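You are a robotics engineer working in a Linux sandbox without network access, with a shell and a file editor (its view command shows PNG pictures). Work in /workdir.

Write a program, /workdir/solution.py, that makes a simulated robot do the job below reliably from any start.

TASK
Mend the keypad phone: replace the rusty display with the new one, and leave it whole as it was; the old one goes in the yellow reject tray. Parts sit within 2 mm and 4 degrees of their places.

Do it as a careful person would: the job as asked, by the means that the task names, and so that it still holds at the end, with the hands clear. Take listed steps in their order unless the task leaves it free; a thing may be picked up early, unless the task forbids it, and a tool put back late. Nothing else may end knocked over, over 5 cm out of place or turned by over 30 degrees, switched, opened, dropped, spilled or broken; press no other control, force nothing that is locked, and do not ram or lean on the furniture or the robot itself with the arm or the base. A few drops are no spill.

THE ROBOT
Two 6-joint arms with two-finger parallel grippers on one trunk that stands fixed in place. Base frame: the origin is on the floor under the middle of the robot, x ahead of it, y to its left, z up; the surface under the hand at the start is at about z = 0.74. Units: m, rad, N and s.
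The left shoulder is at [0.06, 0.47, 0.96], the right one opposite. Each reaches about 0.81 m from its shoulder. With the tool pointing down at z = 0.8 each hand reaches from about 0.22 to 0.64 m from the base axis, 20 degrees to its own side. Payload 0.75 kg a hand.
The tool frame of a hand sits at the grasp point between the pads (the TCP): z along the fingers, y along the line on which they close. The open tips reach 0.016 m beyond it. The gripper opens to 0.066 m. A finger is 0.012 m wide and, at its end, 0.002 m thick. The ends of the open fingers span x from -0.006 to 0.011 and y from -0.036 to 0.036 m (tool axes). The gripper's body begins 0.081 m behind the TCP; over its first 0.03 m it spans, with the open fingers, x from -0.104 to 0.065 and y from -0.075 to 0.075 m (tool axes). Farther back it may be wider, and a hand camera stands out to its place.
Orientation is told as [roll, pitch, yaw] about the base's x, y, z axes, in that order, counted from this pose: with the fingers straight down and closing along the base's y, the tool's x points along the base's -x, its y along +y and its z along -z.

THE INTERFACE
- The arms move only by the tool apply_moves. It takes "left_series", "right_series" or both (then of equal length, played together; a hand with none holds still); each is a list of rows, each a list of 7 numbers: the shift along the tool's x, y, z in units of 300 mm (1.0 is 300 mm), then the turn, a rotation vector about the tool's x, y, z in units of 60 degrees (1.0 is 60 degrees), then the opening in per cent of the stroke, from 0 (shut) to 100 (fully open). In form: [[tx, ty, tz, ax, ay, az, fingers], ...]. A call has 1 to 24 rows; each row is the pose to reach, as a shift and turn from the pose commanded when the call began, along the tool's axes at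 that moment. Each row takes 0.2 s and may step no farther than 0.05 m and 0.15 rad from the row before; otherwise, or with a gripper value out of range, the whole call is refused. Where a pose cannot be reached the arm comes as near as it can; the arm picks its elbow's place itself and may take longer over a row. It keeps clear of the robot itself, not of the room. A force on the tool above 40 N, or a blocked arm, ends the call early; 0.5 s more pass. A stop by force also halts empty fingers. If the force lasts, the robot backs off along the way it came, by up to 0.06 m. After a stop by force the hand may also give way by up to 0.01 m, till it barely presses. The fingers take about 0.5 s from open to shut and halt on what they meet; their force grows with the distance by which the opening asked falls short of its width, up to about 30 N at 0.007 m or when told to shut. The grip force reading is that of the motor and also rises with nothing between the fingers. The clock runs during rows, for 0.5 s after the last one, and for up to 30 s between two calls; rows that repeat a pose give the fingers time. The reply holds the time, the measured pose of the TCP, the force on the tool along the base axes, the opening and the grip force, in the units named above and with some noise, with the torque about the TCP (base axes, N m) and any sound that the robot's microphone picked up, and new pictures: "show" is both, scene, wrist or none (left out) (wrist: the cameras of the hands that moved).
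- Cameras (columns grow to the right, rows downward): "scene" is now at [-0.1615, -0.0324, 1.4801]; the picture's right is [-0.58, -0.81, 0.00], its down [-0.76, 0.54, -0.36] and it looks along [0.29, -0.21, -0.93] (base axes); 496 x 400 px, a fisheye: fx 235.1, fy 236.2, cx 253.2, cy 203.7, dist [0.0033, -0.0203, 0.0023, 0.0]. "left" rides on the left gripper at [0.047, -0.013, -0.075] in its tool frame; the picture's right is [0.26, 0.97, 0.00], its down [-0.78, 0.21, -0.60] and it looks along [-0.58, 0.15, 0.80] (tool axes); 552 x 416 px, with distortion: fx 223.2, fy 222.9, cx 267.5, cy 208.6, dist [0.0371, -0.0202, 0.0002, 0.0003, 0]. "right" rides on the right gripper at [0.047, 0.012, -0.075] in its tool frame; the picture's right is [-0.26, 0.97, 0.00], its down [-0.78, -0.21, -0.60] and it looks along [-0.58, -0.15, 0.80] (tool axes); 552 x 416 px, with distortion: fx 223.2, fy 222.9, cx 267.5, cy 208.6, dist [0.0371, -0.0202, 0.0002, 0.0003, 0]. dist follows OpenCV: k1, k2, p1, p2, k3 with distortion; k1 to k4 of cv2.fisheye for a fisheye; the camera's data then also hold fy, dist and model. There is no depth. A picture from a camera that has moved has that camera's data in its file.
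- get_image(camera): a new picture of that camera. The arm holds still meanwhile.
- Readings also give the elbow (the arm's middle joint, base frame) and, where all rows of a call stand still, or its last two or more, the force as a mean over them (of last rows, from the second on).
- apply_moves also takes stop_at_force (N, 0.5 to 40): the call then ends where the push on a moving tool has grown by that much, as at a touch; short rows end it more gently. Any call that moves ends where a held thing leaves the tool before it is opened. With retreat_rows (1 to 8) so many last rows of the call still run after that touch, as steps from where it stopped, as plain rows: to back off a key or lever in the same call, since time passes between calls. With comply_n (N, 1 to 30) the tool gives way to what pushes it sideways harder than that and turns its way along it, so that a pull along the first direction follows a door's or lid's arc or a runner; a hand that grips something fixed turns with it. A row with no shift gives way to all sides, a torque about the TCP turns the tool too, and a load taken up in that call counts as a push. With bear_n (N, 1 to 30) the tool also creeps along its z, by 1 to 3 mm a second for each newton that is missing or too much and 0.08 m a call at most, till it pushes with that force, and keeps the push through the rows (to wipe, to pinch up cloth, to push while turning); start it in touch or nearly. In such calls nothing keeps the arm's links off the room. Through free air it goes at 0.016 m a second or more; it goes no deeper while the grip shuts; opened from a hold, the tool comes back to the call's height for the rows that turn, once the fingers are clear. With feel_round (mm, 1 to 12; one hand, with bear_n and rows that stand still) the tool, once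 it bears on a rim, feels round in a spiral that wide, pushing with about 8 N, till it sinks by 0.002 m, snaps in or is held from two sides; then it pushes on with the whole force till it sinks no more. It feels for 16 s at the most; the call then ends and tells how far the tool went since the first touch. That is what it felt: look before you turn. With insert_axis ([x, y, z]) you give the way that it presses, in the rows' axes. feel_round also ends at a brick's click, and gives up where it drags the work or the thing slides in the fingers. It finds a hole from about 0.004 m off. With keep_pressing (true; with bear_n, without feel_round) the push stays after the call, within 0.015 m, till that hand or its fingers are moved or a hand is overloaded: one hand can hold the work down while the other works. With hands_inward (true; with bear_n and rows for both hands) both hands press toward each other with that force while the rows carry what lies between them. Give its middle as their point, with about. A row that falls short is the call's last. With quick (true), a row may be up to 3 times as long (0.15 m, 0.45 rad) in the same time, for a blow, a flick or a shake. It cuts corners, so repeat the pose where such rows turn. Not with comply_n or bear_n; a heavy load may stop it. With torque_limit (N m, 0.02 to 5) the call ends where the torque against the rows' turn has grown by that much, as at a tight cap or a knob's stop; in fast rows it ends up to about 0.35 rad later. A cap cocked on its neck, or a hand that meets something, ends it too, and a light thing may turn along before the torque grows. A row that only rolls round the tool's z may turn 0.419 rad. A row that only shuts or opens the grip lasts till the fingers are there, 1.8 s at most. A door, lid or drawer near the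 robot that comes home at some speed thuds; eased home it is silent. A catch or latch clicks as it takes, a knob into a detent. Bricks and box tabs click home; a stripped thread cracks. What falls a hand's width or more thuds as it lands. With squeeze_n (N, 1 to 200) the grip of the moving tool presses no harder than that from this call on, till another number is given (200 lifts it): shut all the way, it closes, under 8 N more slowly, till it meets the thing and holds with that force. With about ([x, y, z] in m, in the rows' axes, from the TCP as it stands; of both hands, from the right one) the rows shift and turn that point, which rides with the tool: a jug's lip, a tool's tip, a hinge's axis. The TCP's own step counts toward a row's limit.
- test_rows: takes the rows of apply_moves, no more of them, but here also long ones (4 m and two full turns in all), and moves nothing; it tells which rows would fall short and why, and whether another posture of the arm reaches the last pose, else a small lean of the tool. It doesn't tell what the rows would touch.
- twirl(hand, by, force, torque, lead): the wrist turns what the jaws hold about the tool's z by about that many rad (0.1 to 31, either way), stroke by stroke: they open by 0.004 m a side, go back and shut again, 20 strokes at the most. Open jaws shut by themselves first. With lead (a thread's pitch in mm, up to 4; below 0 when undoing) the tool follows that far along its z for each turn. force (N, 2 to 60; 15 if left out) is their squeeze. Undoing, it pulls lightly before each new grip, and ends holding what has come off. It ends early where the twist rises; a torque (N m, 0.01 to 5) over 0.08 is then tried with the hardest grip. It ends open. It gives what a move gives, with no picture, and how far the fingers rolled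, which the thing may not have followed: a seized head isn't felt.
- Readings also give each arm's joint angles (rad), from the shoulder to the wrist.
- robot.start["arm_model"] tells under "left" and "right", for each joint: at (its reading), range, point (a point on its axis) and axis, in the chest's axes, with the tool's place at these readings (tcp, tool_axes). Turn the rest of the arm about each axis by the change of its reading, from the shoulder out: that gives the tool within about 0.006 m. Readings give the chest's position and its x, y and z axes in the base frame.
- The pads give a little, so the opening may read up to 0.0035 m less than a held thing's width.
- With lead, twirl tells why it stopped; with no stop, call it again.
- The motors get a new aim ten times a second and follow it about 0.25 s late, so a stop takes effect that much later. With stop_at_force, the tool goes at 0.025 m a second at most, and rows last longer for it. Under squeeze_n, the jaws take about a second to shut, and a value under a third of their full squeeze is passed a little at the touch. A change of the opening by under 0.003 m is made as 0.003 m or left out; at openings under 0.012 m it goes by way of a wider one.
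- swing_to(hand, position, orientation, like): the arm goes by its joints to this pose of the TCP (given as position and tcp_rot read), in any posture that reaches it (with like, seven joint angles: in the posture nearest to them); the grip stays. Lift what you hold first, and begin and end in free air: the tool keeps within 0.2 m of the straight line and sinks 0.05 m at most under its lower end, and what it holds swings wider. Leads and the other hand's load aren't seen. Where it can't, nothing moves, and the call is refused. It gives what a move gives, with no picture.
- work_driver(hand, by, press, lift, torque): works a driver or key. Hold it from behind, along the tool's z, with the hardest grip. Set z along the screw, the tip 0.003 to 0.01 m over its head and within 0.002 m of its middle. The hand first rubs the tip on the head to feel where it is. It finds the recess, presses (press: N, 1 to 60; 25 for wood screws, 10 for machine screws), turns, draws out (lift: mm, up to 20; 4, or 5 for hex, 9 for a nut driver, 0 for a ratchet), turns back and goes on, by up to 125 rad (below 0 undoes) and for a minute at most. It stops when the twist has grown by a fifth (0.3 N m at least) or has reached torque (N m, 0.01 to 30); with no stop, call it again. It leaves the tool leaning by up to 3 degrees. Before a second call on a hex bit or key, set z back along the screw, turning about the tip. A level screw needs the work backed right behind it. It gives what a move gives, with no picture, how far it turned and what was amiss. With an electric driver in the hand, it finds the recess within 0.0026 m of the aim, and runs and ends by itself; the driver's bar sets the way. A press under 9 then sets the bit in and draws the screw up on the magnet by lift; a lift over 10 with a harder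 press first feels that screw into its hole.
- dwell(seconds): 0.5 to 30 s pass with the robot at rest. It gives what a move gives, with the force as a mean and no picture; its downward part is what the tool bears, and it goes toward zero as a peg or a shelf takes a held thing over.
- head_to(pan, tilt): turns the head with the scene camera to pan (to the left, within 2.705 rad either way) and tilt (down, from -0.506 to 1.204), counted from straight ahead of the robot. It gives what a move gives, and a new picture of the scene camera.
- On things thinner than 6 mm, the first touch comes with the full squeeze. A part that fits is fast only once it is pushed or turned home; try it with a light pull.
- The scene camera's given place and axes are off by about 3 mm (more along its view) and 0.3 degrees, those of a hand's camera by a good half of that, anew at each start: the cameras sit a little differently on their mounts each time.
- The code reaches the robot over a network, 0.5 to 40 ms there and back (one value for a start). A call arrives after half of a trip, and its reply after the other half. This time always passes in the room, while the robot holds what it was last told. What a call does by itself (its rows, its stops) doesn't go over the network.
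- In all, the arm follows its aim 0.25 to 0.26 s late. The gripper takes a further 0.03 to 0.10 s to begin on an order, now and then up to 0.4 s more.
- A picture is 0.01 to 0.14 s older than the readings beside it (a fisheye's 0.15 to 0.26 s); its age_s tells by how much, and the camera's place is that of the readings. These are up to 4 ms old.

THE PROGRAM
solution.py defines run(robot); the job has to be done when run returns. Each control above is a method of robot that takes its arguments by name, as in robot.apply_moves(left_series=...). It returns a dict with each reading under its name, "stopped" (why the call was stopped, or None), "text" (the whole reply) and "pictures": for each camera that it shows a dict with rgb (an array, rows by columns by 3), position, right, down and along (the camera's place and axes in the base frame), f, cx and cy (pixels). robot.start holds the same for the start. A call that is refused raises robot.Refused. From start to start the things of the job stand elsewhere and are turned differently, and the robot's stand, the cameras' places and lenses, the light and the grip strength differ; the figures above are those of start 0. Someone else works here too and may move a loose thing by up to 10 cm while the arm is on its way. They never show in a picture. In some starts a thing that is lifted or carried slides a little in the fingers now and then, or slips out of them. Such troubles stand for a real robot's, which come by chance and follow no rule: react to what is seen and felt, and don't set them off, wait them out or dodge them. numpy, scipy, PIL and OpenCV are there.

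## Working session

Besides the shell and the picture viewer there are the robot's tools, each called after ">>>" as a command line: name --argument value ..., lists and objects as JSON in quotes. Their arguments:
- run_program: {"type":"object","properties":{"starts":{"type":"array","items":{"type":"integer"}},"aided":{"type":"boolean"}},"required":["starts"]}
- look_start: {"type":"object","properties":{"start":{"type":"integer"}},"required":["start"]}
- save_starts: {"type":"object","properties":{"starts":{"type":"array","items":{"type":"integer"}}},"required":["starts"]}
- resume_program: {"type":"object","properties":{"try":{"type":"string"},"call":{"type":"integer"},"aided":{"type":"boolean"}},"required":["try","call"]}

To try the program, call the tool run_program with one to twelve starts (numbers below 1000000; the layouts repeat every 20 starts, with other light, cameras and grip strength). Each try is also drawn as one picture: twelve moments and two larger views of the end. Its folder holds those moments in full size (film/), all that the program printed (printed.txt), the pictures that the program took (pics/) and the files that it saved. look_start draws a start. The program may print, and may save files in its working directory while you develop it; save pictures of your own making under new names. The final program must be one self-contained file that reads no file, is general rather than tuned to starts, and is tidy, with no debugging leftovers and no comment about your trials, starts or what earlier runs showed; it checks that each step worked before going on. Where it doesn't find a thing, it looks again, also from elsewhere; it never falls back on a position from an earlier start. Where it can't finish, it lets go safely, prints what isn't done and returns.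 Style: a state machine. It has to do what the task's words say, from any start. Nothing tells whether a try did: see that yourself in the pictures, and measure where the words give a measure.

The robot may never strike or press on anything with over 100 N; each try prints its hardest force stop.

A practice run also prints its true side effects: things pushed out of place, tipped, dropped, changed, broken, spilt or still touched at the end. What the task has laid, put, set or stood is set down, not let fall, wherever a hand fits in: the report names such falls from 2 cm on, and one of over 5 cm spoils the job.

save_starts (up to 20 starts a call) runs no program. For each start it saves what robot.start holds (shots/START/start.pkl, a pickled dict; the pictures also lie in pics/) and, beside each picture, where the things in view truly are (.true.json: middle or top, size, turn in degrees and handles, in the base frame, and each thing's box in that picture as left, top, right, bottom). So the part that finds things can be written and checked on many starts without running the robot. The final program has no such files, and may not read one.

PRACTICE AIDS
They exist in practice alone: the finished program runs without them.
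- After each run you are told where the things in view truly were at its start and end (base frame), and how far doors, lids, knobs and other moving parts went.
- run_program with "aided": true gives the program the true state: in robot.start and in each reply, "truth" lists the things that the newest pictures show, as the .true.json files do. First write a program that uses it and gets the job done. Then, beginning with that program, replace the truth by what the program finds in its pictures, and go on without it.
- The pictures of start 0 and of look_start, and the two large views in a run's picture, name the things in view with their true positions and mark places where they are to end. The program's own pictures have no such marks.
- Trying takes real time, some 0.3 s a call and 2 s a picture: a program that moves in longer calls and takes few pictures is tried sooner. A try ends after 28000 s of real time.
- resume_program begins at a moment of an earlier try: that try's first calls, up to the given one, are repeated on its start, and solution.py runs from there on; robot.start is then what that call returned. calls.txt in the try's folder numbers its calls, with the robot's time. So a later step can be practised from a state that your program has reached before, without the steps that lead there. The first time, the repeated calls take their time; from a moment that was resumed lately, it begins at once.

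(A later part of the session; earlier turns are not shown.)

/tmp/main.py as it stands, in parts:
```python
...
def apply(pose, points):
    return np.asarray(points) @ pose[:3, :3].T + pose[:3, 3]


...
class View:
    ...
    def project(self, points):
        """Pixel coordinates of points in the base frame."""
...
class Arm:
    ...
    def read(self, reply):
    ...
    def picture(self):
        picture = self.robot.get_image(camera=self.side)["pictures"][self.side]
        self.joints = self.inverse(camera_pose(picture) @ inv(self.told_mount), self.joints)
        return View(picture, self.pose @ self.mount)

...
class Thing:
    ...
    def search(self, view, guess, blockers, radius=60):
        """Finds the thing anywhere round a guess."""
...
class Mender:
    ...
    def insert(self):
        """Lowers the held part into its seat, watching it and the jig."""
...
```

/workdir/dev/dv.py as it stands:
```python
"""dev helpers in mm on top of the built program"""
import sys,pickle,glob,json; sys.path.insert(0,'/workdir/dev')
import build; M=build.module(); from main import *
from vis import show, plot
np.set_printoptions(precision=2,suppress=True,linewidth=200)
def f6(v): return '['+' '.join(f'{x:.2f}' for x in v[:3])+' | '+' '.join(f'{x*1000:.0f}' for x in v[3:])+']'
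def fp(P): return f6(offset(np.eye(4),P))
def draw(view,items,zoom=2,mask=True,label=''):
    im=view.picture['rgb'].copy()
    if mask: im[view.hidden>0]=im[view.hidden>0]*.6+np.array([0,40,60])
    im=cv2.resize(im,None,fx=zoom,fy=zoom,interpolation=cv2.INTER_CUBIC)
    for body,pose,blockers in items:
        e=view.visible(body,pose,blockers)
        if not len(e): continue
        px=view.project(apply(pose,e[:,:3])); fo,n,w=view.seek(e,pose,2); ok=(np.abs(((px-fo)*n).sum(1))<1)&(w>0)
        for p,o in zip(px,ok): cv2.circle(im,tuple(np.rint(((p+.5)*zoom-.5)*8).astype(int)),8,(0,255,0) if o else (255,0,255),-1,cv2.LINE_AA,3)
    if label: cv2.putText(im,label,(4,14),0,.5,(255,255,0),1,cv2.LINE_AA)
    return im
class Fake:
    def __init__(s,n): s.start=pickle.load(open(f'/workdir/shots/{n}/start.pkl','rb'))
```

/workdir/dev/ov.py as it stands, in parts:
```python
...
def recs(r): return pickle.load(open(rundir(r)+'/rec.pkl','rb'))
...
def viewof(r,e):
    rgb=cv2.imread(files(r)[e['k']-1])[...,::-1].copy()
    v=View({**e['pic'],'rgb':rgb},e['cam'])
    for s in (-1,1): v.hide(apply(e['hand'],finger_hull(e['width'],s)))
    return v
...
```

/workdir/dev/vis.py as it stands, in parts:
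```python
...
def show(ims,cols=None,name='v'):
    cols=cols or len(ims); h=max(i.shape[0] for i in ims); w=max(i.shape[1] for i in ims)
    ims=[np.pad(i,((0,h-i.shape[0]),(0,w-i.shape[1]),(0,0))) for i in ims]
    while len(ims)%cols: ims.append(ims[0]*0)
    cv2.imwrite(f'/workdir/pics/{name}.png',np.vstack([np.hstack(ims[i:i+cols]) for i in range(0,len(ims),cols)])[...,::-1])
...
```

```bash
cd /workdir; L=runs/022_start0/log.txt; grep -n "==\|##\|plan" $L | cut -c1-110 | awk '{printf "%s; ", $0} END {print ""}' | sed 's/  */ /g' | cut -c1-3500; awk '/== insert new display/,/== look/' $L | cut -c1-125 | grep -v "jig ok" | head -70
```

```text
1:#0 == survey cover > rails; 8:#9 == look cover > rails; 16: plan right -0.00 [348.39 -407.92 754.97 | -0 1 -29]; 17:#16 == pick cover > rails; 34: ## heard: pop; 37:#33 == lay cover > rails; 51:#45 == look cover > rails; 55:#47 == look battery > rails; 59: plan right -0.00 [350.17 -345.94 754.95 | -0 1 -29]; 60:#49 == pick battery > rails; 82:#69 == lay battery > rails; 93:#78 == look battery > rails; 97:#80 == look chassis > rails; 101: plan right -0.00 [351.80 -288.97 754.93 | -0 1 -29]; 102:#82 == pick chassis > rails; 117: ## heard: pop; 120:#97 == lay chassis > rails; 132:#107 == look chassis > rails; 136:#109 == look board > rails; 140: plan right -0.00 [359.54 -228.16 754.90 | -0 1 -29]; 141:#111 == pick board > rails; 157:#125 == lay board > rails; 169:#135 == look board > rails; 173:#137 == look rusty display > reject tray; 183: plan right -0.05 [301.61 75.58 744.00 | 0 0 -1532]; 184:#148 == pick rusty display > reject tray; 202:#164 == lay rusty display > reject tray; 215:#174 == look rusty display > reject tray; 220:#178 == look new display > jig; 229: plan left -0.00 relay [418.00 12.00 740.00 | 0 0 -31]; 230:#188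 == pick new display > jig; 245:#201 == lay new display > jig; 263:#217 == look new display > jig; 271: plan right 0.10 [404.05 -117.00 768.87 | 0 4 -31]; 272:#223 == pick new display > jig; 291:#240 == insert new display > jig; 464:#323 == look new display > jig; 468:#325 == look board > jig; 472: plan right -0.00 [381.93 -111.84 773.33 | 2 3 -35]; 473:#327 == pick board > jig; 490:#342 == insert board > jig; 552:#372 == look board > jig; 556:#374 == look chassis > jig; 560: plan right -0.00 [381.61 -113.13 775.32 | -5 -6 -35]; 561:#376 == pick chassis > jig; 576:#389 == insert chassis > jig; 641:#421 == look chassis > jig; 645:#423 == look battery > jig; 649: plan right -0.00 [365.13 -112.47 782.17 | -3 -4 -35]; 650:#425 == pick battery > jig; 665:#438 == insert battery > jig; 735:#472 == look battery > jig; 739:#474 == look cover > jig; 743: plan right -0.00 [382.04 -113.36 773.25 | -3 -4 -35]; 744:#476 == pick cover > jig; 759:#489 == insert cover > jig; 908:#581 == look cover > jig; 912: plan right -0.00 [382.04 -113.36 773.25 | -3 -4 -35]; 913:#583 == pick cover > jig; 941:#609 == insert cover > jig; 1141:#735 == look cover > jig; 1145:#737 == finish; 
#240 == insert new display > jig
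  move [0.12 0.78 0.44 | 4 -2 -3] f [ 0.7 -0.1 -1.7]
  move [1.49 0.70 3.35 | 4 2 -2] f [ 2.8  2.6 -1.6]
  -- hover
    #243 new display ok 0.99/151 n1 [405.17 -116.39 803.50 | 4 2 -33] T[ 408 -114] z803 y0 t0
  miss [2.14 -3.80 34.62 | 4 -2 4]
  move [0.01 1.20 -0.31 | -3 -4 2] f [-2.  -2.1  1.3]
    #245 new display ok 0.97/151 n1 [402.86 -111.15 776.59 | -2 0 -35] T[ 406 -109] z776 y0 t0
  miss [-0.02 1.30 7.35 | -3 -2 0]
  move [-0.07 0.84 0.28 | 5 1 -1] f [ 2.7  2.8 -2. ]
    #247 new display ok 0.96/151 n1 [402.48 -111.54 777.21 | 5 3 -35] T[ 406 -109] z776 y0 t0
  miss [-0.46 0.90 8.16 | 4 2 0]
  -- glide
    #248 new display ok 0.96/151 n1 [402.41 -111.52 777.30 | 6 4 -35] T[ 406 -109] z776 y0 t0
  miss [-0.54 0.90 8.31 | 5 3 -0]
  steer [0.09 -0.85 0.63 | 6 3 -1] f [ 3.4  2.7 -1.4]
    #250 new display ok 0.96/151 n1 [402.66 -113.17 777.34 | 6 5 -35] T[ 406 -111] z776 y0 t0
  miss [-0.25 -0.67 8.26 | 5 3 0]
  steer [-0.37 -0.43 0.22 | 8 2 -2] f [ 3.3  2.7 -0.7]
    #252 new display ok 0.97/151 n1 [402.24 -112.90 776.66 | 9 4 -35] T[ 406 -111] z776 y0 t0
  miss [-0.47 -0.43 7.63 | 8 3 -1]
  steer [0.07 0.06 0.30 | 13 0 -1] f [ 3.1  2.4 -0.5]
    #254 new display ok 0.97/151 n1 [402.63 -112.73 776.71 | 13 2 -34] T[ 406 -110] z775 y0 t1
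  miss [-0.15 0.00 7.47 | 12 0 1]
  steer [0.09 -0.32 0.17 | 15 -2 -0] f [ 1.   2.1 -0.7]
    #256 new display ok 1.00/151 n1 [402.73 -113.00 775.33 | 15 0 -34] T[ 406 -110] z774 y0 t1
  miss [-0.27 -0.31 6.16 | 15 -2 1]
  steer [0.50 0.59 0.58 | 20 -5 1] f [ 0.9  1.2 -0.1]
    #258 new display ok 1.00/151 n1 [402.93 -112.00 774.74 | 22 -3 -33] T[ 407 -110] z773 y0 t1
  miss [0.28 0.39 5.56 | 21 -5 2]
  steer [-0.18 -0.49 -0.18 | 23 -6 2] f [1.6 1.4 0.4]
    #260 new display ok 0.97/151 n1 [402.39 -112.80 772.63 | 24 -4 -32] T[ 406 -110] z771 y0 t1
  miss [-0.41 -0.26 3.43 | 23 -6 3]
  steer [-0.20 -0.11 -0.06 | 26 -10 2] f [0.4 0.5 0.9]
    #262 new display ok 1.00/151 n1 [402.45 -112.66 771.24 | 28 -6 -31] T[ 406 -110] z770 y0 t2
  miss [-0.43 -0.12 2.17 | 26 -9 3]
  steer [-0.09 0.21 0.37 | 25 -10 2] f [-3.4 -3.4  3.1]
    #264 new display ok 1.00/150 n1 [402.71 -112.29 770.52 | 27 -5 -31] T[ 406 -110] z769 y0 t2
  miss [-0.20 0.21 1.32 | 26 -8 4]
  steer [0.08 0.36 1.42 | 26 -9 -1] f [-5.3 -4.5  6.4]
    #266 new display ok 1.00/150 n1 [402.61 -112.10 770.47 | 27 -4 -35] T[ 407 -110] z769 y0 t1
  miss [-0.14 0.35 1.24 | 26 -7 -0]
  -- lift
  move [0.41 0.25 -1.68 | -0 1 1] f [ 1.2  0.5 -2.1]
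  push [0 0 5] [406.71 -107.74 780.67 | 29 -126 -34] f [ 1.4 -0.1 -1.4]
  move [-0.71 -0.34 -0.88 | 4 0 0] f [ 3.2  3.3 -2.1]
  -- hover
    #270 new display ok 1.00/151 n1 [401.52 -112.39 781.38 | 31 -3 -35] T[ 405 -110] z780 y0 t2
  miss [-1.21 0.17 12.31 | 30 -6 1]
  move [0.39 -0.65 -1.53 | -1 7 -1] f [-3.  -1.8  1. ]
    #272 new display ok 1.00/151 n1 [402.47 -113.48 775.17 | 0 9 -37] T[ 406 -111] z774 y0 t0
  miss [-0.16 -0.84 6.05 | -1 6 -1]
  move [-0.07 1.11 0.08 | -3 -4 -1] f [ 1.5  1.3 -1.6]
    #274 new display ok 0.97/150 n1 [402.13 -111.69 777.09 | -2 -1 -36] T[ 406 -109] z775 y0 t1
  miss [-0.69 1.01 7.75 | -4 -4 -1]
  -- glide
    #275 new display ok 0.97/150 n1 [402.12 -111.69 777.11 | -2 -1 -36] T[ 406 -109] z775 y0 t1
  miss [-0.70 1.02 7.74 | -4 -3 -1]
  steer [0.09 1.04 1.13 | -0 -6 4] f [ 2.6  2.6 -1.7]
    #277 new display ok 0.97/150 n1 [402.41 -111.79 777.74 | 1 -4 -31] T[ 406 -109] z776 y0 t1
  miss [-0.40 0.88 8.46 | -0 -6 4]
  steer [-0.45 0.44 0.24 | 3 -6 4] f [ 3.1  2.6 -3. ]
    #279 new display ok 1.00/150 n1 [402.37 -112.24 776.50 | 3 -5 -31] T[ 406 -110] z775 y0 t1
  miss [-0.58 0.26 7.21 | 2 -7 4]
  steer [-0.41 0.39 0.73 | 3 -7 3] f [ 2.2  2.4 -2.3]
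    #281 new display ok 0.97/150 n1 [402.65 -112.13 776.65 | 5 -6 -31] T[ 406 -110] z775 y0 t1
  miss [-0.34 0.35 7.35 | 3 -8 4]
  steer [0.80 -0.14 -0.14 | 10 -11 2] f [ 2.6  2.2 -1.4]
    #283 new display ok 1.00/150 n1 [403.66 -112.86 774.66 | 11 -10 -31] T[ 407 -111] z773 y0 t1
  miss [0.77 -0.38 5.46 | 10 -12 4]
```

```bash
cd /workdir; cat > dev/ins.py <<'E'
import sys,glob,re
L=open(glob.glob(f'/workdir/runs/{int(sys.argv[1]):03d}_*')[0]+'/log.txt').read().split('\n'); want=sys.argv[2]; on=False; f=''; T=''; J=''; out=[]
for l in L:
    if '== ' in l:
        on=(f'{want} > jig' in l and 'pick' not in l)
        if on: out.append(l)
        continue
    if not on: continue
    s=l.strip()
    if s.startswith(('move','steer','push')): f=s.split()[0][0]+s[s.index(' f ')+2:]+(s[4:s.index(']')+1] if s[0]=='p' else '')
    elif ' jig ' in s and s[0]=='#': J=s.split()[3]
    elif s[0]=='#' and s[1]!='#': T=s.split()[0]+' '+re.search(r'\d\.\d\d/\d+',s).group()+' '+(s[s.index(' T['):] if ' T[' in s else '')
    elif s.startswith('miss'): out.append(re.sub(' +',' ',f'{s[5:]} {f} {T} j{J}')); f=''
    elif s.startswith(('--','##','PRINT','open','seen')): out.append(s)
print('\n'.join(out[:int(sys.argv[3]) if len(sys.argv)>3 else 999]))
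E
for p in board chassis battery; do python3 dev/ins.py 22 $p; done;  python3 dev/ins.py 22 cover 62
```

```text
#325 == look board > jig
#342 == insert board > jig
-- hover
[-0.13 0.24 24.06 | -0 9 -1] m [-1.5 -2.3 0.6] #345 0.90/198 j1.00/133
[0.68 -0.58 7.65 | 1 -3 -2] m [0.9 0. 1. ] #347 0.90/198 j0.96/124
-- glide
[0.64 -0.56 7.67 | 1 -4 -1] #348 0.90/198 j0.97/121
[0.28 -0.51 7.47 | 1 -4 -0] s [0.3 0.4 0.9] #350 0.90/198 j0.86/139
[-0.52 -0.42 6.76 | -3 -7 -1] s [-0.2 0.6 1. ] #352 0.87/198 j0.87/143
[-0.49 -0.11 7.21 | -8 -5 -1] s [-1.9 -2.2 0.5] #354 0.87/198 j0.86/144
[-0.66 -0.30 6.09 | -10 -2 -1] s [-2.8 -2.2 1.3] #356 0.90/198 j0.99/146
[-0.57 -0.24 6.05 | -10 -2 -1] s [-1.8 -2. 0.5] #358 0.90/198 j1.00/144
[0.01 0.36 5.64 | -7 -2 -0] s [0.3 0.2 0. ] #360 0.90/198 j1.00/143
[0.05 0.34 5.16 | -6 -4 1] s [0.3 0.1 0.1] #362 0.90/198 j1.00/142
[0.09 0.41 4.19 | -6 -5 1] s [-1. -0.3 0.9] #364 0.90/198 j1.00/144
[0.05 0.24 3.01 | -7 -6 1] s [0. 0.2 1.3] #366 0.90/198 j0.99/143
[0.00 -0.40 1.08 | -6 -7 0] s [0.6 1.4 0.4] #368 0.90/198 j0.99/142
[0.06 -0.39 0.26 | -4 -7 1] s [ 0.7 -0.1 6.9] #370 0.82/198 j0.97/146
-- release
open 50 -> 49.9 [371.13 -113.55 772.08 | -3 -25 -20] f [ 0.9  1.2 -0.8]
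#372 == look board > jig
#374 == look chassis > jig
#389 == insert chassis > jig
-- hover
[-0.59 -2.69 21.50 | -4 10 1] m [-2.3 -2. 0.3] #392 0.98/181 T[ 384 -112] z793 y0 t1 j
[-0.89 -0.54 5.50 | -1 3 1] m [0.9 0.7 1.4] #394 1.00/181 T[ 384 -110] z778 y0 t1 j0.98/134
[0.56 0.36 8.31 | -5 1 -2] m [ 0. -0.2 -1.8] #396 1.00/181 T[ 385 -109] z781 y0 t1 j1.00/134
-- glide
[0.58 0.38 8.35 | -5 1 -2] #397 1.00/181 T[ 385 -109] z781 y0 t1 j0.99/134
[-1.24 -0.17 5.86 | -4 1 -1] s [ 1.5 2.4 -0.7] #399 1.00/181 T[ 384 -110] z779 y0 t1 j0.99/136
[-1.44 -1.18 5.24 | -5 2 -0] s [ 1.8 3.6 -1.8] #401 1.00/181 T[ 383 -111] z778 y0 t1 j0.98/138
[-0.08 0.13 7.13 | -3 0 -1] s [-1.3 -0.9 -2.4] #403 1.00/181 T[ 385 -110] z780 y0 t1 j0.99/136
[-0.11 -0.43 5.14 | 0 -4 0] s [ 3.1 1.9 -0.6] #405 1.00/181 T[ 385 -110] z778 y0 t1 j0.99/134
[-0.03 -0.41 4.35 | 3 -7 -0] s [ 1.9 1.8 -0.5] #407 1.00/181 T[ 385 -110] z777 y0 t1 j0.99/134
[0.07 -0.24 3.55 | 6 -10 -0] s [ 1.2 1.4 -0.1] #409 1.00/181 T[ 385 -110] z776 y0 t1 j0.98/132
[-0.02 -0.35 2.37 | 9 -12 -0] s [ 2.3 1.5 -0.5] #411 1.00/181 T[ 385 -110] z775 y0 t1 j0.98/132
[0.33 0.08 2.35 | 11 -13 0] s [-1.8 -1. 1.3] #413 1.00/181 T[ 385 -110] z775 y0 t1 j0.98/131
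[0.41 0.17 1.10 | 10 -14 -1] s [-1.5 -1.5 1.7] #415 1.00/181 T[ 385 -110] z774 y0 t1 j0.98/130
[0.44 0.20 0.89 | 11 -13 -1] s [-3. -3.4 3.1] #417 1.00/181 T[ 385 -110] z774 y0 t1 j0.95/132
[0.51 0.27 0.18 | 12 -11 -2] s [-4.7 -4.6 8.4] #419 0.96/181 T[ 385 -110] z774 y0 t0 j0.98/131
-- release
open 54 -> 53.9 [368.81 -110.42 775.05 | 12 -42 -62] f [ 0.8  1.8 -0.4]
#421 == look chassis > jig
#423 == look battery > jig
#438 == insert battery > jig
-- hover
[-2.35 0.32 15.03 | -1 10 1] m [-2.4 -2.3 0.4] #441 0.95/96 j0.94/162
[1.52 -1.31 7.11 | 3 1 -3] m [0.7 0.8 0.3] #443 0.96/95 j0.94/154
[-0.44 -0.49 7.63 | -3 1 -1] m [-1.1 -0.7 -0.1] #445 0.96/95 j0.92/153
-- glide
[-0.42 -0.47 7.60 | -2 1 -1] #446 0.96/95 j0.93/154
[-0.36 -0.40 5.94 | 2 -2 -0] s [0.7 1. 0.4] #448 0.97/95 j0.94/148
[-0.35 -0.35 6.00 | 2 -2 -0] s [-1.4 -1.6 0.2] #450 0.97/95 j0.93/149
[0.07 0.13 5.93 | 4 -4 0] s [-1.6 -2.5 0.2] #452 0.97/95 j0.94/148
[0.32 0.45 5.50 | 6 -5 0] s [-0.6 -2.3 0. ] #454 0.97/95 j0.91/150
[0.40 0.58 3.98 | 6 -5 0] s [-1.4 -1.3 1.2] #456 0.97/95 j0.93/148
[0.41 0.61 3.95 | 6 -5 1] s [ 0.8 0.7 -0.5] #458 0.97/95 j0.93/148
[-1.28 -1.00 1.59 | 4 -3 1] s [ 2.2 1.3 -0.5] #460 0.98/95 j0.87/142
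[-0.84 -0.49 1.99 | 6 -4 2] s [-1.3 -1.7 0.1] #462 0.98/95 j0.94/142
[-0.03 0.46 2.73 | 8 -6 2] s [-0.9 -1.5 0.5] #464 0.98/95 j0.92/148
[-0.23 0.28 0.11 | 6 -4 2] s [-1.4 -1.3 1.5] #466 0.98/95 j0.87/139
[0.26 0.74 -0.17 | 7 -6 3] s [-2.8 -3.7 3.3] #468 0.99/95 j0.88/140
[0.45 0.89 -0.53 | 14 -13 2] s [-1.2 -2.8 14.2] #470 0.99/95 j0.86/140
-- release
open 42 -> 42.0 [366.17 -111.45 782.97 | 0 -9 -34] f [-1.  -1.2  1.5]
#472 == look battery > jig
#474 == look cover > jig
#489 == insert cover > jig
-- hover
[-2.07 -2.06 24.27 | -1 17 -4] m [-2.2 -2.6 0.7] #492 0.99/147 T[ 385 -114] z786 y0 t1 j
[0.77 -0.98 16.39 | -2 -4 -3] m [-1.4 -2.1 7.1] #494 1.00/147 T[ 387 -113] z779 y0 t0 j
[1.69 1.92 15.00 | 9 -8 7] m [-1.1 -1.7 5.3] #496 1.00/147 T[ 388 -110] z778 y1 t1 j
[-0.18 0.96 14.58 | 4 2 -0] m [2. 2. 5.3] #498 1.00/146 T[ 386 -111] z777 y0 t1 j
-- glide
[-0.17 0.96 14.58 | 4 3 -0] #499 1.00/145 T[ 386 -111] z777 y0 t1 j
[-0.19 0.85 14.47 | 4 4 -0] s [2.7 5. 6.8] #501 1.00/145 T[ 386 -111] z777 y0 t1 j
-- lift
-- hover
[-3.41 -3.42 26.58 | -10 12 -1] m [ 2.3 3.1 -0.9] #505 0.99/147 T[ 383 -115] z788 y0 t1 j
[-0.57 -1.51 15.92 | -5 0 -2] m [-2.2 -2.1 4.1] #507 1.00/147 T[ 386 -114] z778 y0 t0 j
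[-0.57 -0.46 15.05 | -1 1 -2] m [-5.1 -4.3 5.5] #509 1.00/147 T[ 386 -112] z777 y0 t0 j
-- glide
[-0.57 -0.47 15.05 | -1 1 -2] #510 1.00/146 T[ 386 -112] z777 y0 t0 j
[-0.41 -0.09 14.77 | 1 1 -2] s [-1.8 -3.2 5.4] #512 1.00/146 T[ 386 -112] z777 y0 t0 j
-- lift
-- hover
[-0.96 -0.76 31.07 | 1 1 0] m [ 3. 1.8 -2.8] #516 1.00/147 T[ 385 -112] z794 y0 t0 j
[0.39 1.16 15.29 | 6 -7 7] m [0.2 0. 1.4] #518 1.00/147 T[ 387 -111] z778 y1 t1 j
[0.21 0.88 15.01 | 4 -5 3] m [-0.7 -0.8 1.9] #520 1.00/146 T[ 387 -111] z778 y1 t0 j
-- glide
[0.21 0.88 15.02 | 5 -5 3] #521 1.00/147 T[ 387 -111] z778 y1 t0 j
[0.18 0.82 15.01 | 4 -5 2] s [-1.8 -0.5 1.3] #523 1.00/146 T[ 387 -111] z778 y1 t0 j
[0.19 0.74 14.90 | 4 -4 2] s [2.4 3.8 4. ] #525 1.00/146 T[ 387 -111] z778 y1 t0 j
[0.08 0.75 14.89 | 5 -4 2] s [1.9 2.2 2.7] #527 1.00/146 T[ 387 -111] z778 y1 t0 j
[0.08 0.75 14.89 | 5 -4 2] s [1.5 1.6 3.9] #529 1.00/146 T[ 387 -111] z777 y1 t0 j
[0.17 0.79 14.89 | 5 -3 2] s [0.9 1.5 5.3] #531 1.00/145 T[ 387 -111] z777 y1 t0 j
-- lift
-- hover
[-2.24 -1.58 30.24 | -1 2 2] m [ 0.4 0.2 -2.2] #534 1.00/147 T[ 384 -113] z793 y1 t0 j
[1.07 0.67 16.40 | 3 -8 -6] m [-2.8 -2.3 5.5] #536 1.00/147 T[ 388 -111] z779 y0 t0 j
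[0.64 0.80 15.53 | 5 -0 -5] m [-0.3 2.9 2.9] #538 1.00/146 T[ 387 -111] z778 y0 t1 j
[-0.10 1.27 14.18 | 3 0 2] m [0.7 0.7 6.6] #540 1.00/146 T[ 386 -111] z776 y0 t1 j
[-0.84 0.35 14.02 | -0 4 -5] m [ 2.1 4.6 -2.9] #542 1.00/146 T[ 386 -112] z776 y0 t1 j
-- glide
[-0.86 0.36 14.03 | 0 6 -5] #543 1.00/146 T[ 386 -112] z776 y0 t1 j
[-1.42 0.94 14.20 | 0 6 3] s [ 2.7 4.6 -2.4] #545 1.00/146 T[ 385 -111] z776 y1 t1 j
[-1.84 0.81 14.39 | -0 7 4] s [ 4.3 7.8 -1.8] #547 1.00/145 T[ 385 -111] z776 y1 t1 j
[-1.78 0.80 12.13 | 6 2 5] s [2.5 4.5 1. ] #549 1.00/145 T[ 385 -111] z774 y1 t1 j
[-1.75 1.06 12.14 | 7 2 7] s [-1.6 1. 2.7] #551 1.00/146 T[ 385 -111] z774 y1 t1 j
[-1.75 1.07 12.14 | 7 2 7] s [-1.7 1.1 1.2] #553 1.00/146 T[ 385 -111] z774 y1 t1 j
[-1.76 1.09 12.14 | 7 3 7] s [-1.1 1.9 1.9] #555 1.00/146 T[ 385 -111] z774 y1 t1 j
[-1.40 1.04 10.37 | 12 0 8] s [1.2 6. 1.7] #557 1.00/145 T[ 385 -111] z773 y1 t1 j
[-1.69 1.05 11.55 | 11 2 8] s [-1.9 2.4 -0.8] #559 1.00/145 T[ 385 -111] z774 y1 t1 j
[-1.43 1.14 10.34 | 13 1 9] s [1.1 5.7 1.6] #561 1.00/145 T[ 385 -111] z773 y1 t1 j
[-1.41 1.07 10.50 | 13 2 8] s [-2.9 2.4 0.4] #563 1.00/145 T[ 385 -111] z773 y1 t1 j
[-1.36 1.15 10.67 | 13 2 8] s [-2.5 2.8 1.1] #565 1.00/145 T[ 385 -111] z773 y1 t1 j
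[-1.30 1.09 10.73 | 13 3 9] s [-4. 2.9 -1.2] #567 1.00/145 T[ 385 -111] z773 y1 t1 j
[-0.97 1.54 10.41 | 15 3 11] s [-1.8 4. 2.1] #569 1.00/145 T[ 386 -111] z773 y1 t1 j
[-1.15 1.34 9.29 | 18 3 13] s [0.9 7.3 1.9] #571 1.00/145 T[ 385 -111] z771 y1 t1 j
[-1.14 1.47 9.19 | 18 3 15] s [-3. 5.1 1.9] #573 1.00/145 T[ 385 -111] z771 y1 t1 j
[-1.35 1.80 8.30 | 19 3 16] s [-3.8 3.4 4.2] #575 1.00/145 T[ 385 -111] z770 y1 t1 j
[-1.22 1.89 7.90 | 23 -1 19] s [-1.1 6.5 10.6] #577 1.00/145 T[ 385 -111] z770 y1 t1 j
-- lift
-- release
open 58.0 -> 58.2 [383.90 -128.01 804.18 | -10 -28 -35] f [-0.6 -1.3 -0.4]
#581 == look cover > jig
#609 == insert cover > jig
-- hover
```

```bash
cd /workdir; grep -B1 "level" runs/022_start0/log.txt | grep -v "^--" | cut -c1-130 | sed 's/  */ /g' | paste - - | cut -c1-200; python3 dev/ov.py 22 266 370 419 470 501 581
```

```text
 #7 cover ok 1.00/170 n7 [375.75 -114.68 769.92 | 31 50 -30] T[ 385 -110] z770 y0 t0	 level right [4.12 -0.99 0.87 | -13 -43 1] trim [ 20. -10. 19. -46. -25. 38.]
 #9 jig ok 1.00/213 n3 [381.43 -116.15 740.09 | 2 20 -31] T[ 385 -110] z766 y0 t0	 level right [1.52 -0.21 -0.15 | -3 -16 0] trim [ 26. -15. 29. -62. -39. 52.]
 #14 rails ok 0.99/130 n3 [350.73 -316.02 739.66 | -1 4 -29]	 level right [0.27 0.06 0.28 | 1 -3 0] trim [ 27. -17. 31. -63. -42. 53.]
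 #16 cover ok 1.00/170 n7 [382.48 -115.81 770.79 | 6 -2 -31] T[ 385 -110] z770 y0 t0	 level right [-0.20 -0.02 -0.51 | -0 2 0] trim [ 26. -15. 30. -62. -41. 52.]
 #47 cover ok 0.95/170 n7 [348.13 -407.90 747.97 | 71 12 -36] T[ 353 -405] z746 y0 t11	 level right [0.85 -1.41 4.95 | -13 -8 -0] trim [ 38. -30. 27. -81. -28. 77.]
 #49 battery ok 0.97/118 n7 [367.56 -116.72 784.31 | -8 -22 -36]	 level right [-0.98 -0.06 -2.44 | -1 11 0] trim [ 34. -22. 22. -72. -22. 69.]
 #80 battery ok 1.00/118 n7 [349.41 -349.75 753.49 | -13 -24 -27]	 level right [-0.13 0.07 0.21 | 1 1 0] trim [ 33. -22. 21. -71. -21. 67.]
 #82 chassis ok 1.00/204 n7 [382.19 -116.24 777.97 | -6 -5 -36] T[ 385 -110] z773 y0 t0	 level right [-0.60 -0.04 -2.99 | -0 7 -0] trim [ 31. -15. 19. -66. -21. 63.]
 #109 chassis ok 1.00/204 n7 [351.23 -291.11 754.41 | -2 5 -34] T[ 355 -285] z755 y0 t0	 level right [0.28 -0.02 0.44 | -0 -3 0] trim [ 32. -17. 20. -68. -23. 65.]
 #111 board ok 1.00/214 n7 [381.53 -116.33 776.61 | -3 3 -37]	 level right [-0.30 0.11 -2.08 | 1 3 -0] trim [ 30. -14. 22. -64. -27. 62.]
 #137 board ok 1.00/214 n7 [358.39 -230.14 756.00 | 7 26 -26]	 level right [0.66 -0.08 -0.14 | -1 -7 0] trim [ 33. -16. 26. -70. -33. 69.]
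 #148 rusty display ok 0.91/187 n7 [402.91 -115.57 771.33 | -8 14 -39] T[ 406 -110] z769 y0 t0	 level right [-0.00 0.04 -0.67 | 0 0 -0] trim [ 33. -15. 28. -70. -36. 69.]
 #178 rusty display ok 0.87/187 n7 [298.43 75.52 744.73 | -25 -16 -1543] T[305 80] z744 y-88 t0	 level left [0.28 2.69 -4.06 | 27 -2 0] trim [ 8. 19. -19. -19. 21. 18.]
 #183 new display ok 0.79/165 n7 [461.67 102.92 745.29 | 3 -32 -162] T[464 107] z755 y-9 t0	 level left [-4.76 -1.50 -3.12 | -12 40 -1] trim [ -7. 37. -45. 18. 50. -8.]
 #188 new display ok 0.83/187 n7 [457.05 103.46 744.94 | -5 29 -160] T[464 107] z755 y-9 t0	 level left [0.15 -0.83 -1.98 | -9 -2 0] trim [ -9. 33. -31. 24. 32. -12.]
 #219 new display ok 0.89/187 n7 [410.88 4.62 728.89 | -8 62 -36] T[422 8] z740 y-1 t0	 level left [2.23 0.16 5.13 | 1 -22 -0] trim [ -2. 15. -12. 5. 20. -2.]
 #223 new display ok 0.99/187 n7 [419.77 4.66 742.40 | -8 1 -52] T[422 8] z740 y-1 t0	 level right [-0.26 0.08 -1.05 | 1 3 -0] trim [ 32. -13. 27. -67. -36. 67.]
 #325 new display ok 0.91/187 n7 [404.29 -115.95 765.34 | -10 -39 -41] T[ 406 -110] z769 y0 t0	 level right [-0.17 0.03 0.87 | 0 2 0] trim [ 31. -13. 24. -66. -32. 66.]
 #327 board ok 1.00/214 n7 [358.83 -230.26 755.38 | 7 23 -28]	 level right [0.89 -0.11 0.11 | -1 -9 0] trim [ 36. -17. 30. -74. -40. 75.]
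 #374 board ok 1.00/214 n7 [382.29 -115.62 774.54 | -2 -6 -39]	 level right [-0.38 0.08 -1.04 | 1 4 -0] trim [ 34. -14. 29. -70. -40. 72.]
 #376 chassis ok 1.00/204 n7 [351.99 -290.97 751.69 | -4 -6 -36] T[ 355 -285] z755 y0 t0	 level right [0.18 0.04 2.06 | 0 -2 -0] trim [ 34. -20. 28. -71. -35. 73.]
 #423 chassis ok 1.00/204 n7 [381.93 -115.26 776.57 | 8 -6 -45] T[ 385 -110] z774 y0 t0	 level right [-0.58 0.09 -1.72 | 1 6 -0] trim [ 32. -15. 26. -65. -35. 68.]
 #425 battery ok 0.97/118 n7 [348.59 -347.87 752.68 | -5 5 -32]	 level right [0.30 0.13 0.87 | 1 -3 -0] trim [ 32. -19. 28. -65. -36. 68.]
 #474 battery ok 0.97/118 n7 [366.49 -116.05 780.31 | 7 -6 -28]	 level right [-0.27 0.01 -0.61 | 0 3 0] trim [ 31. -18. 27. -63. -35. 66.]
 #476 cover ok 0.95/170 n7 [348.52 -406.58 748.69 | 80 4 -42] T[ 353 -405] z746 y0 t11	 level right [0.20 -1.83 5.27 | -17 -2 -0] trim [ 44. -29. 18. -85. -12. 94.]
 #583 cover ok 0.98/170 n7 [381.64 -115.87 780.23 | -8 -16 -63] T[ 385 -110] z771 y-1 t0	 level right [-0.67 -3.33 -6.74 | -29 6 -0] trim [ 51. -4. -1. -101. 7. 106.]
 #737 cover ok 0.82/170 n7 [380.12 -112.16 777.48 | 58 13 -40] T[ 386 -103] z767 y0 t17	 level right [-0.32 1.03 -3.11 | 9 3 -0] trim [ 47. -4. 11. -92. -9. 99.]
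```

View /workdir/pics/v.png

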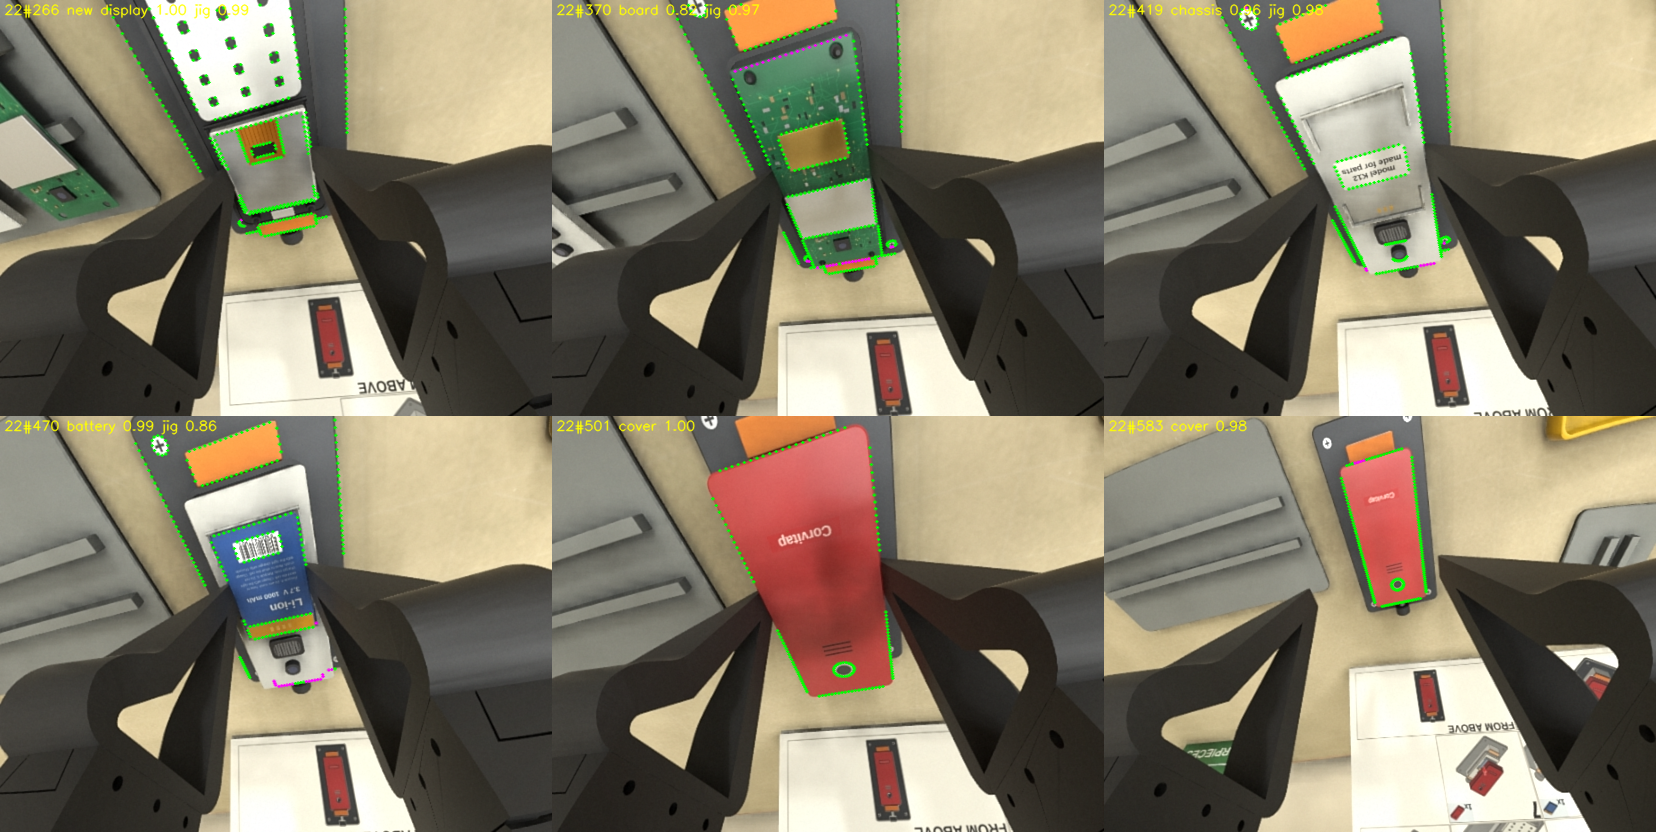

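```bash
cd /workdir; cat > /tmp/a.py <<'E'
import sys; sys.path.insert(0,'/workdir/dev')
from ov import *
def top(v,P,z,hx,hy,res,g=10):
    X,Y=np.meshgrid(np.arange(hx,-hx,-res),np.arange(hy,-hy,-res),indexing='ij')
    im=cv2.remap(v.picture['rgb'],v.project(apply(P,np.stack([X,Y,X*0+z],-1))).astype(np.float32),None,cv2.INTER_CUBIC)
    for x in range(-int(hx)//g*g,int(hx),g):
        for y in range(-int(hy)//g*g,int(hy),g): cv2.circle(im,(int((hy-y)/res),int((hx-x)/res)),2 if x%50==0 and y%50==0 else 1,(0,255,255),-1)
    return im
R=recs(22); e=[e for e in R if e['name']=='rails'][0]; a=top(viewof(22,e),e['pose'],15,80,130,.3)
e2=[x for x in R if x['n']==109][0]; b=top(viewof(22,e2),e['pose'],15,80,130,.3)
show([a,b],2)
E
python3 /tmp/a.py
```

```text
(no output)
```

View /workdir/pics/v.png

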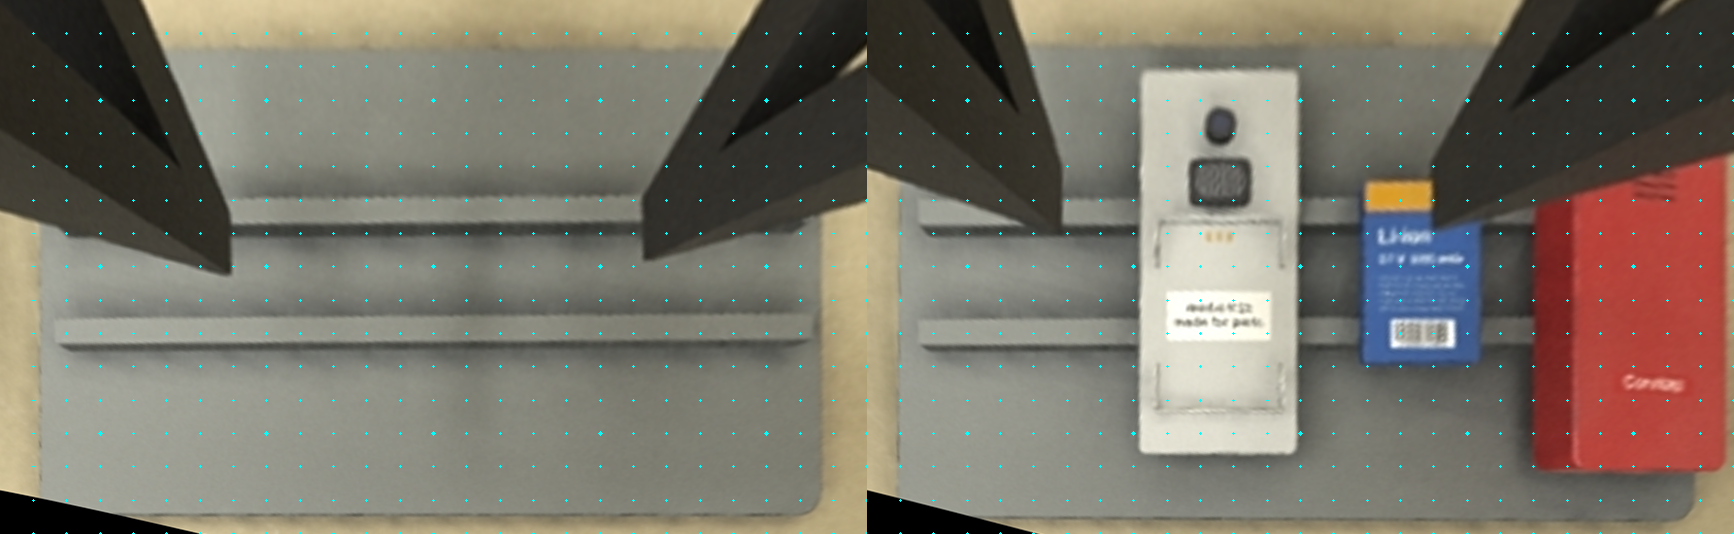

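```bash
cd /workdir; python3 dev/ov.py 22 -z 366 370 188 219 325 470
```

```text
(no output)
```

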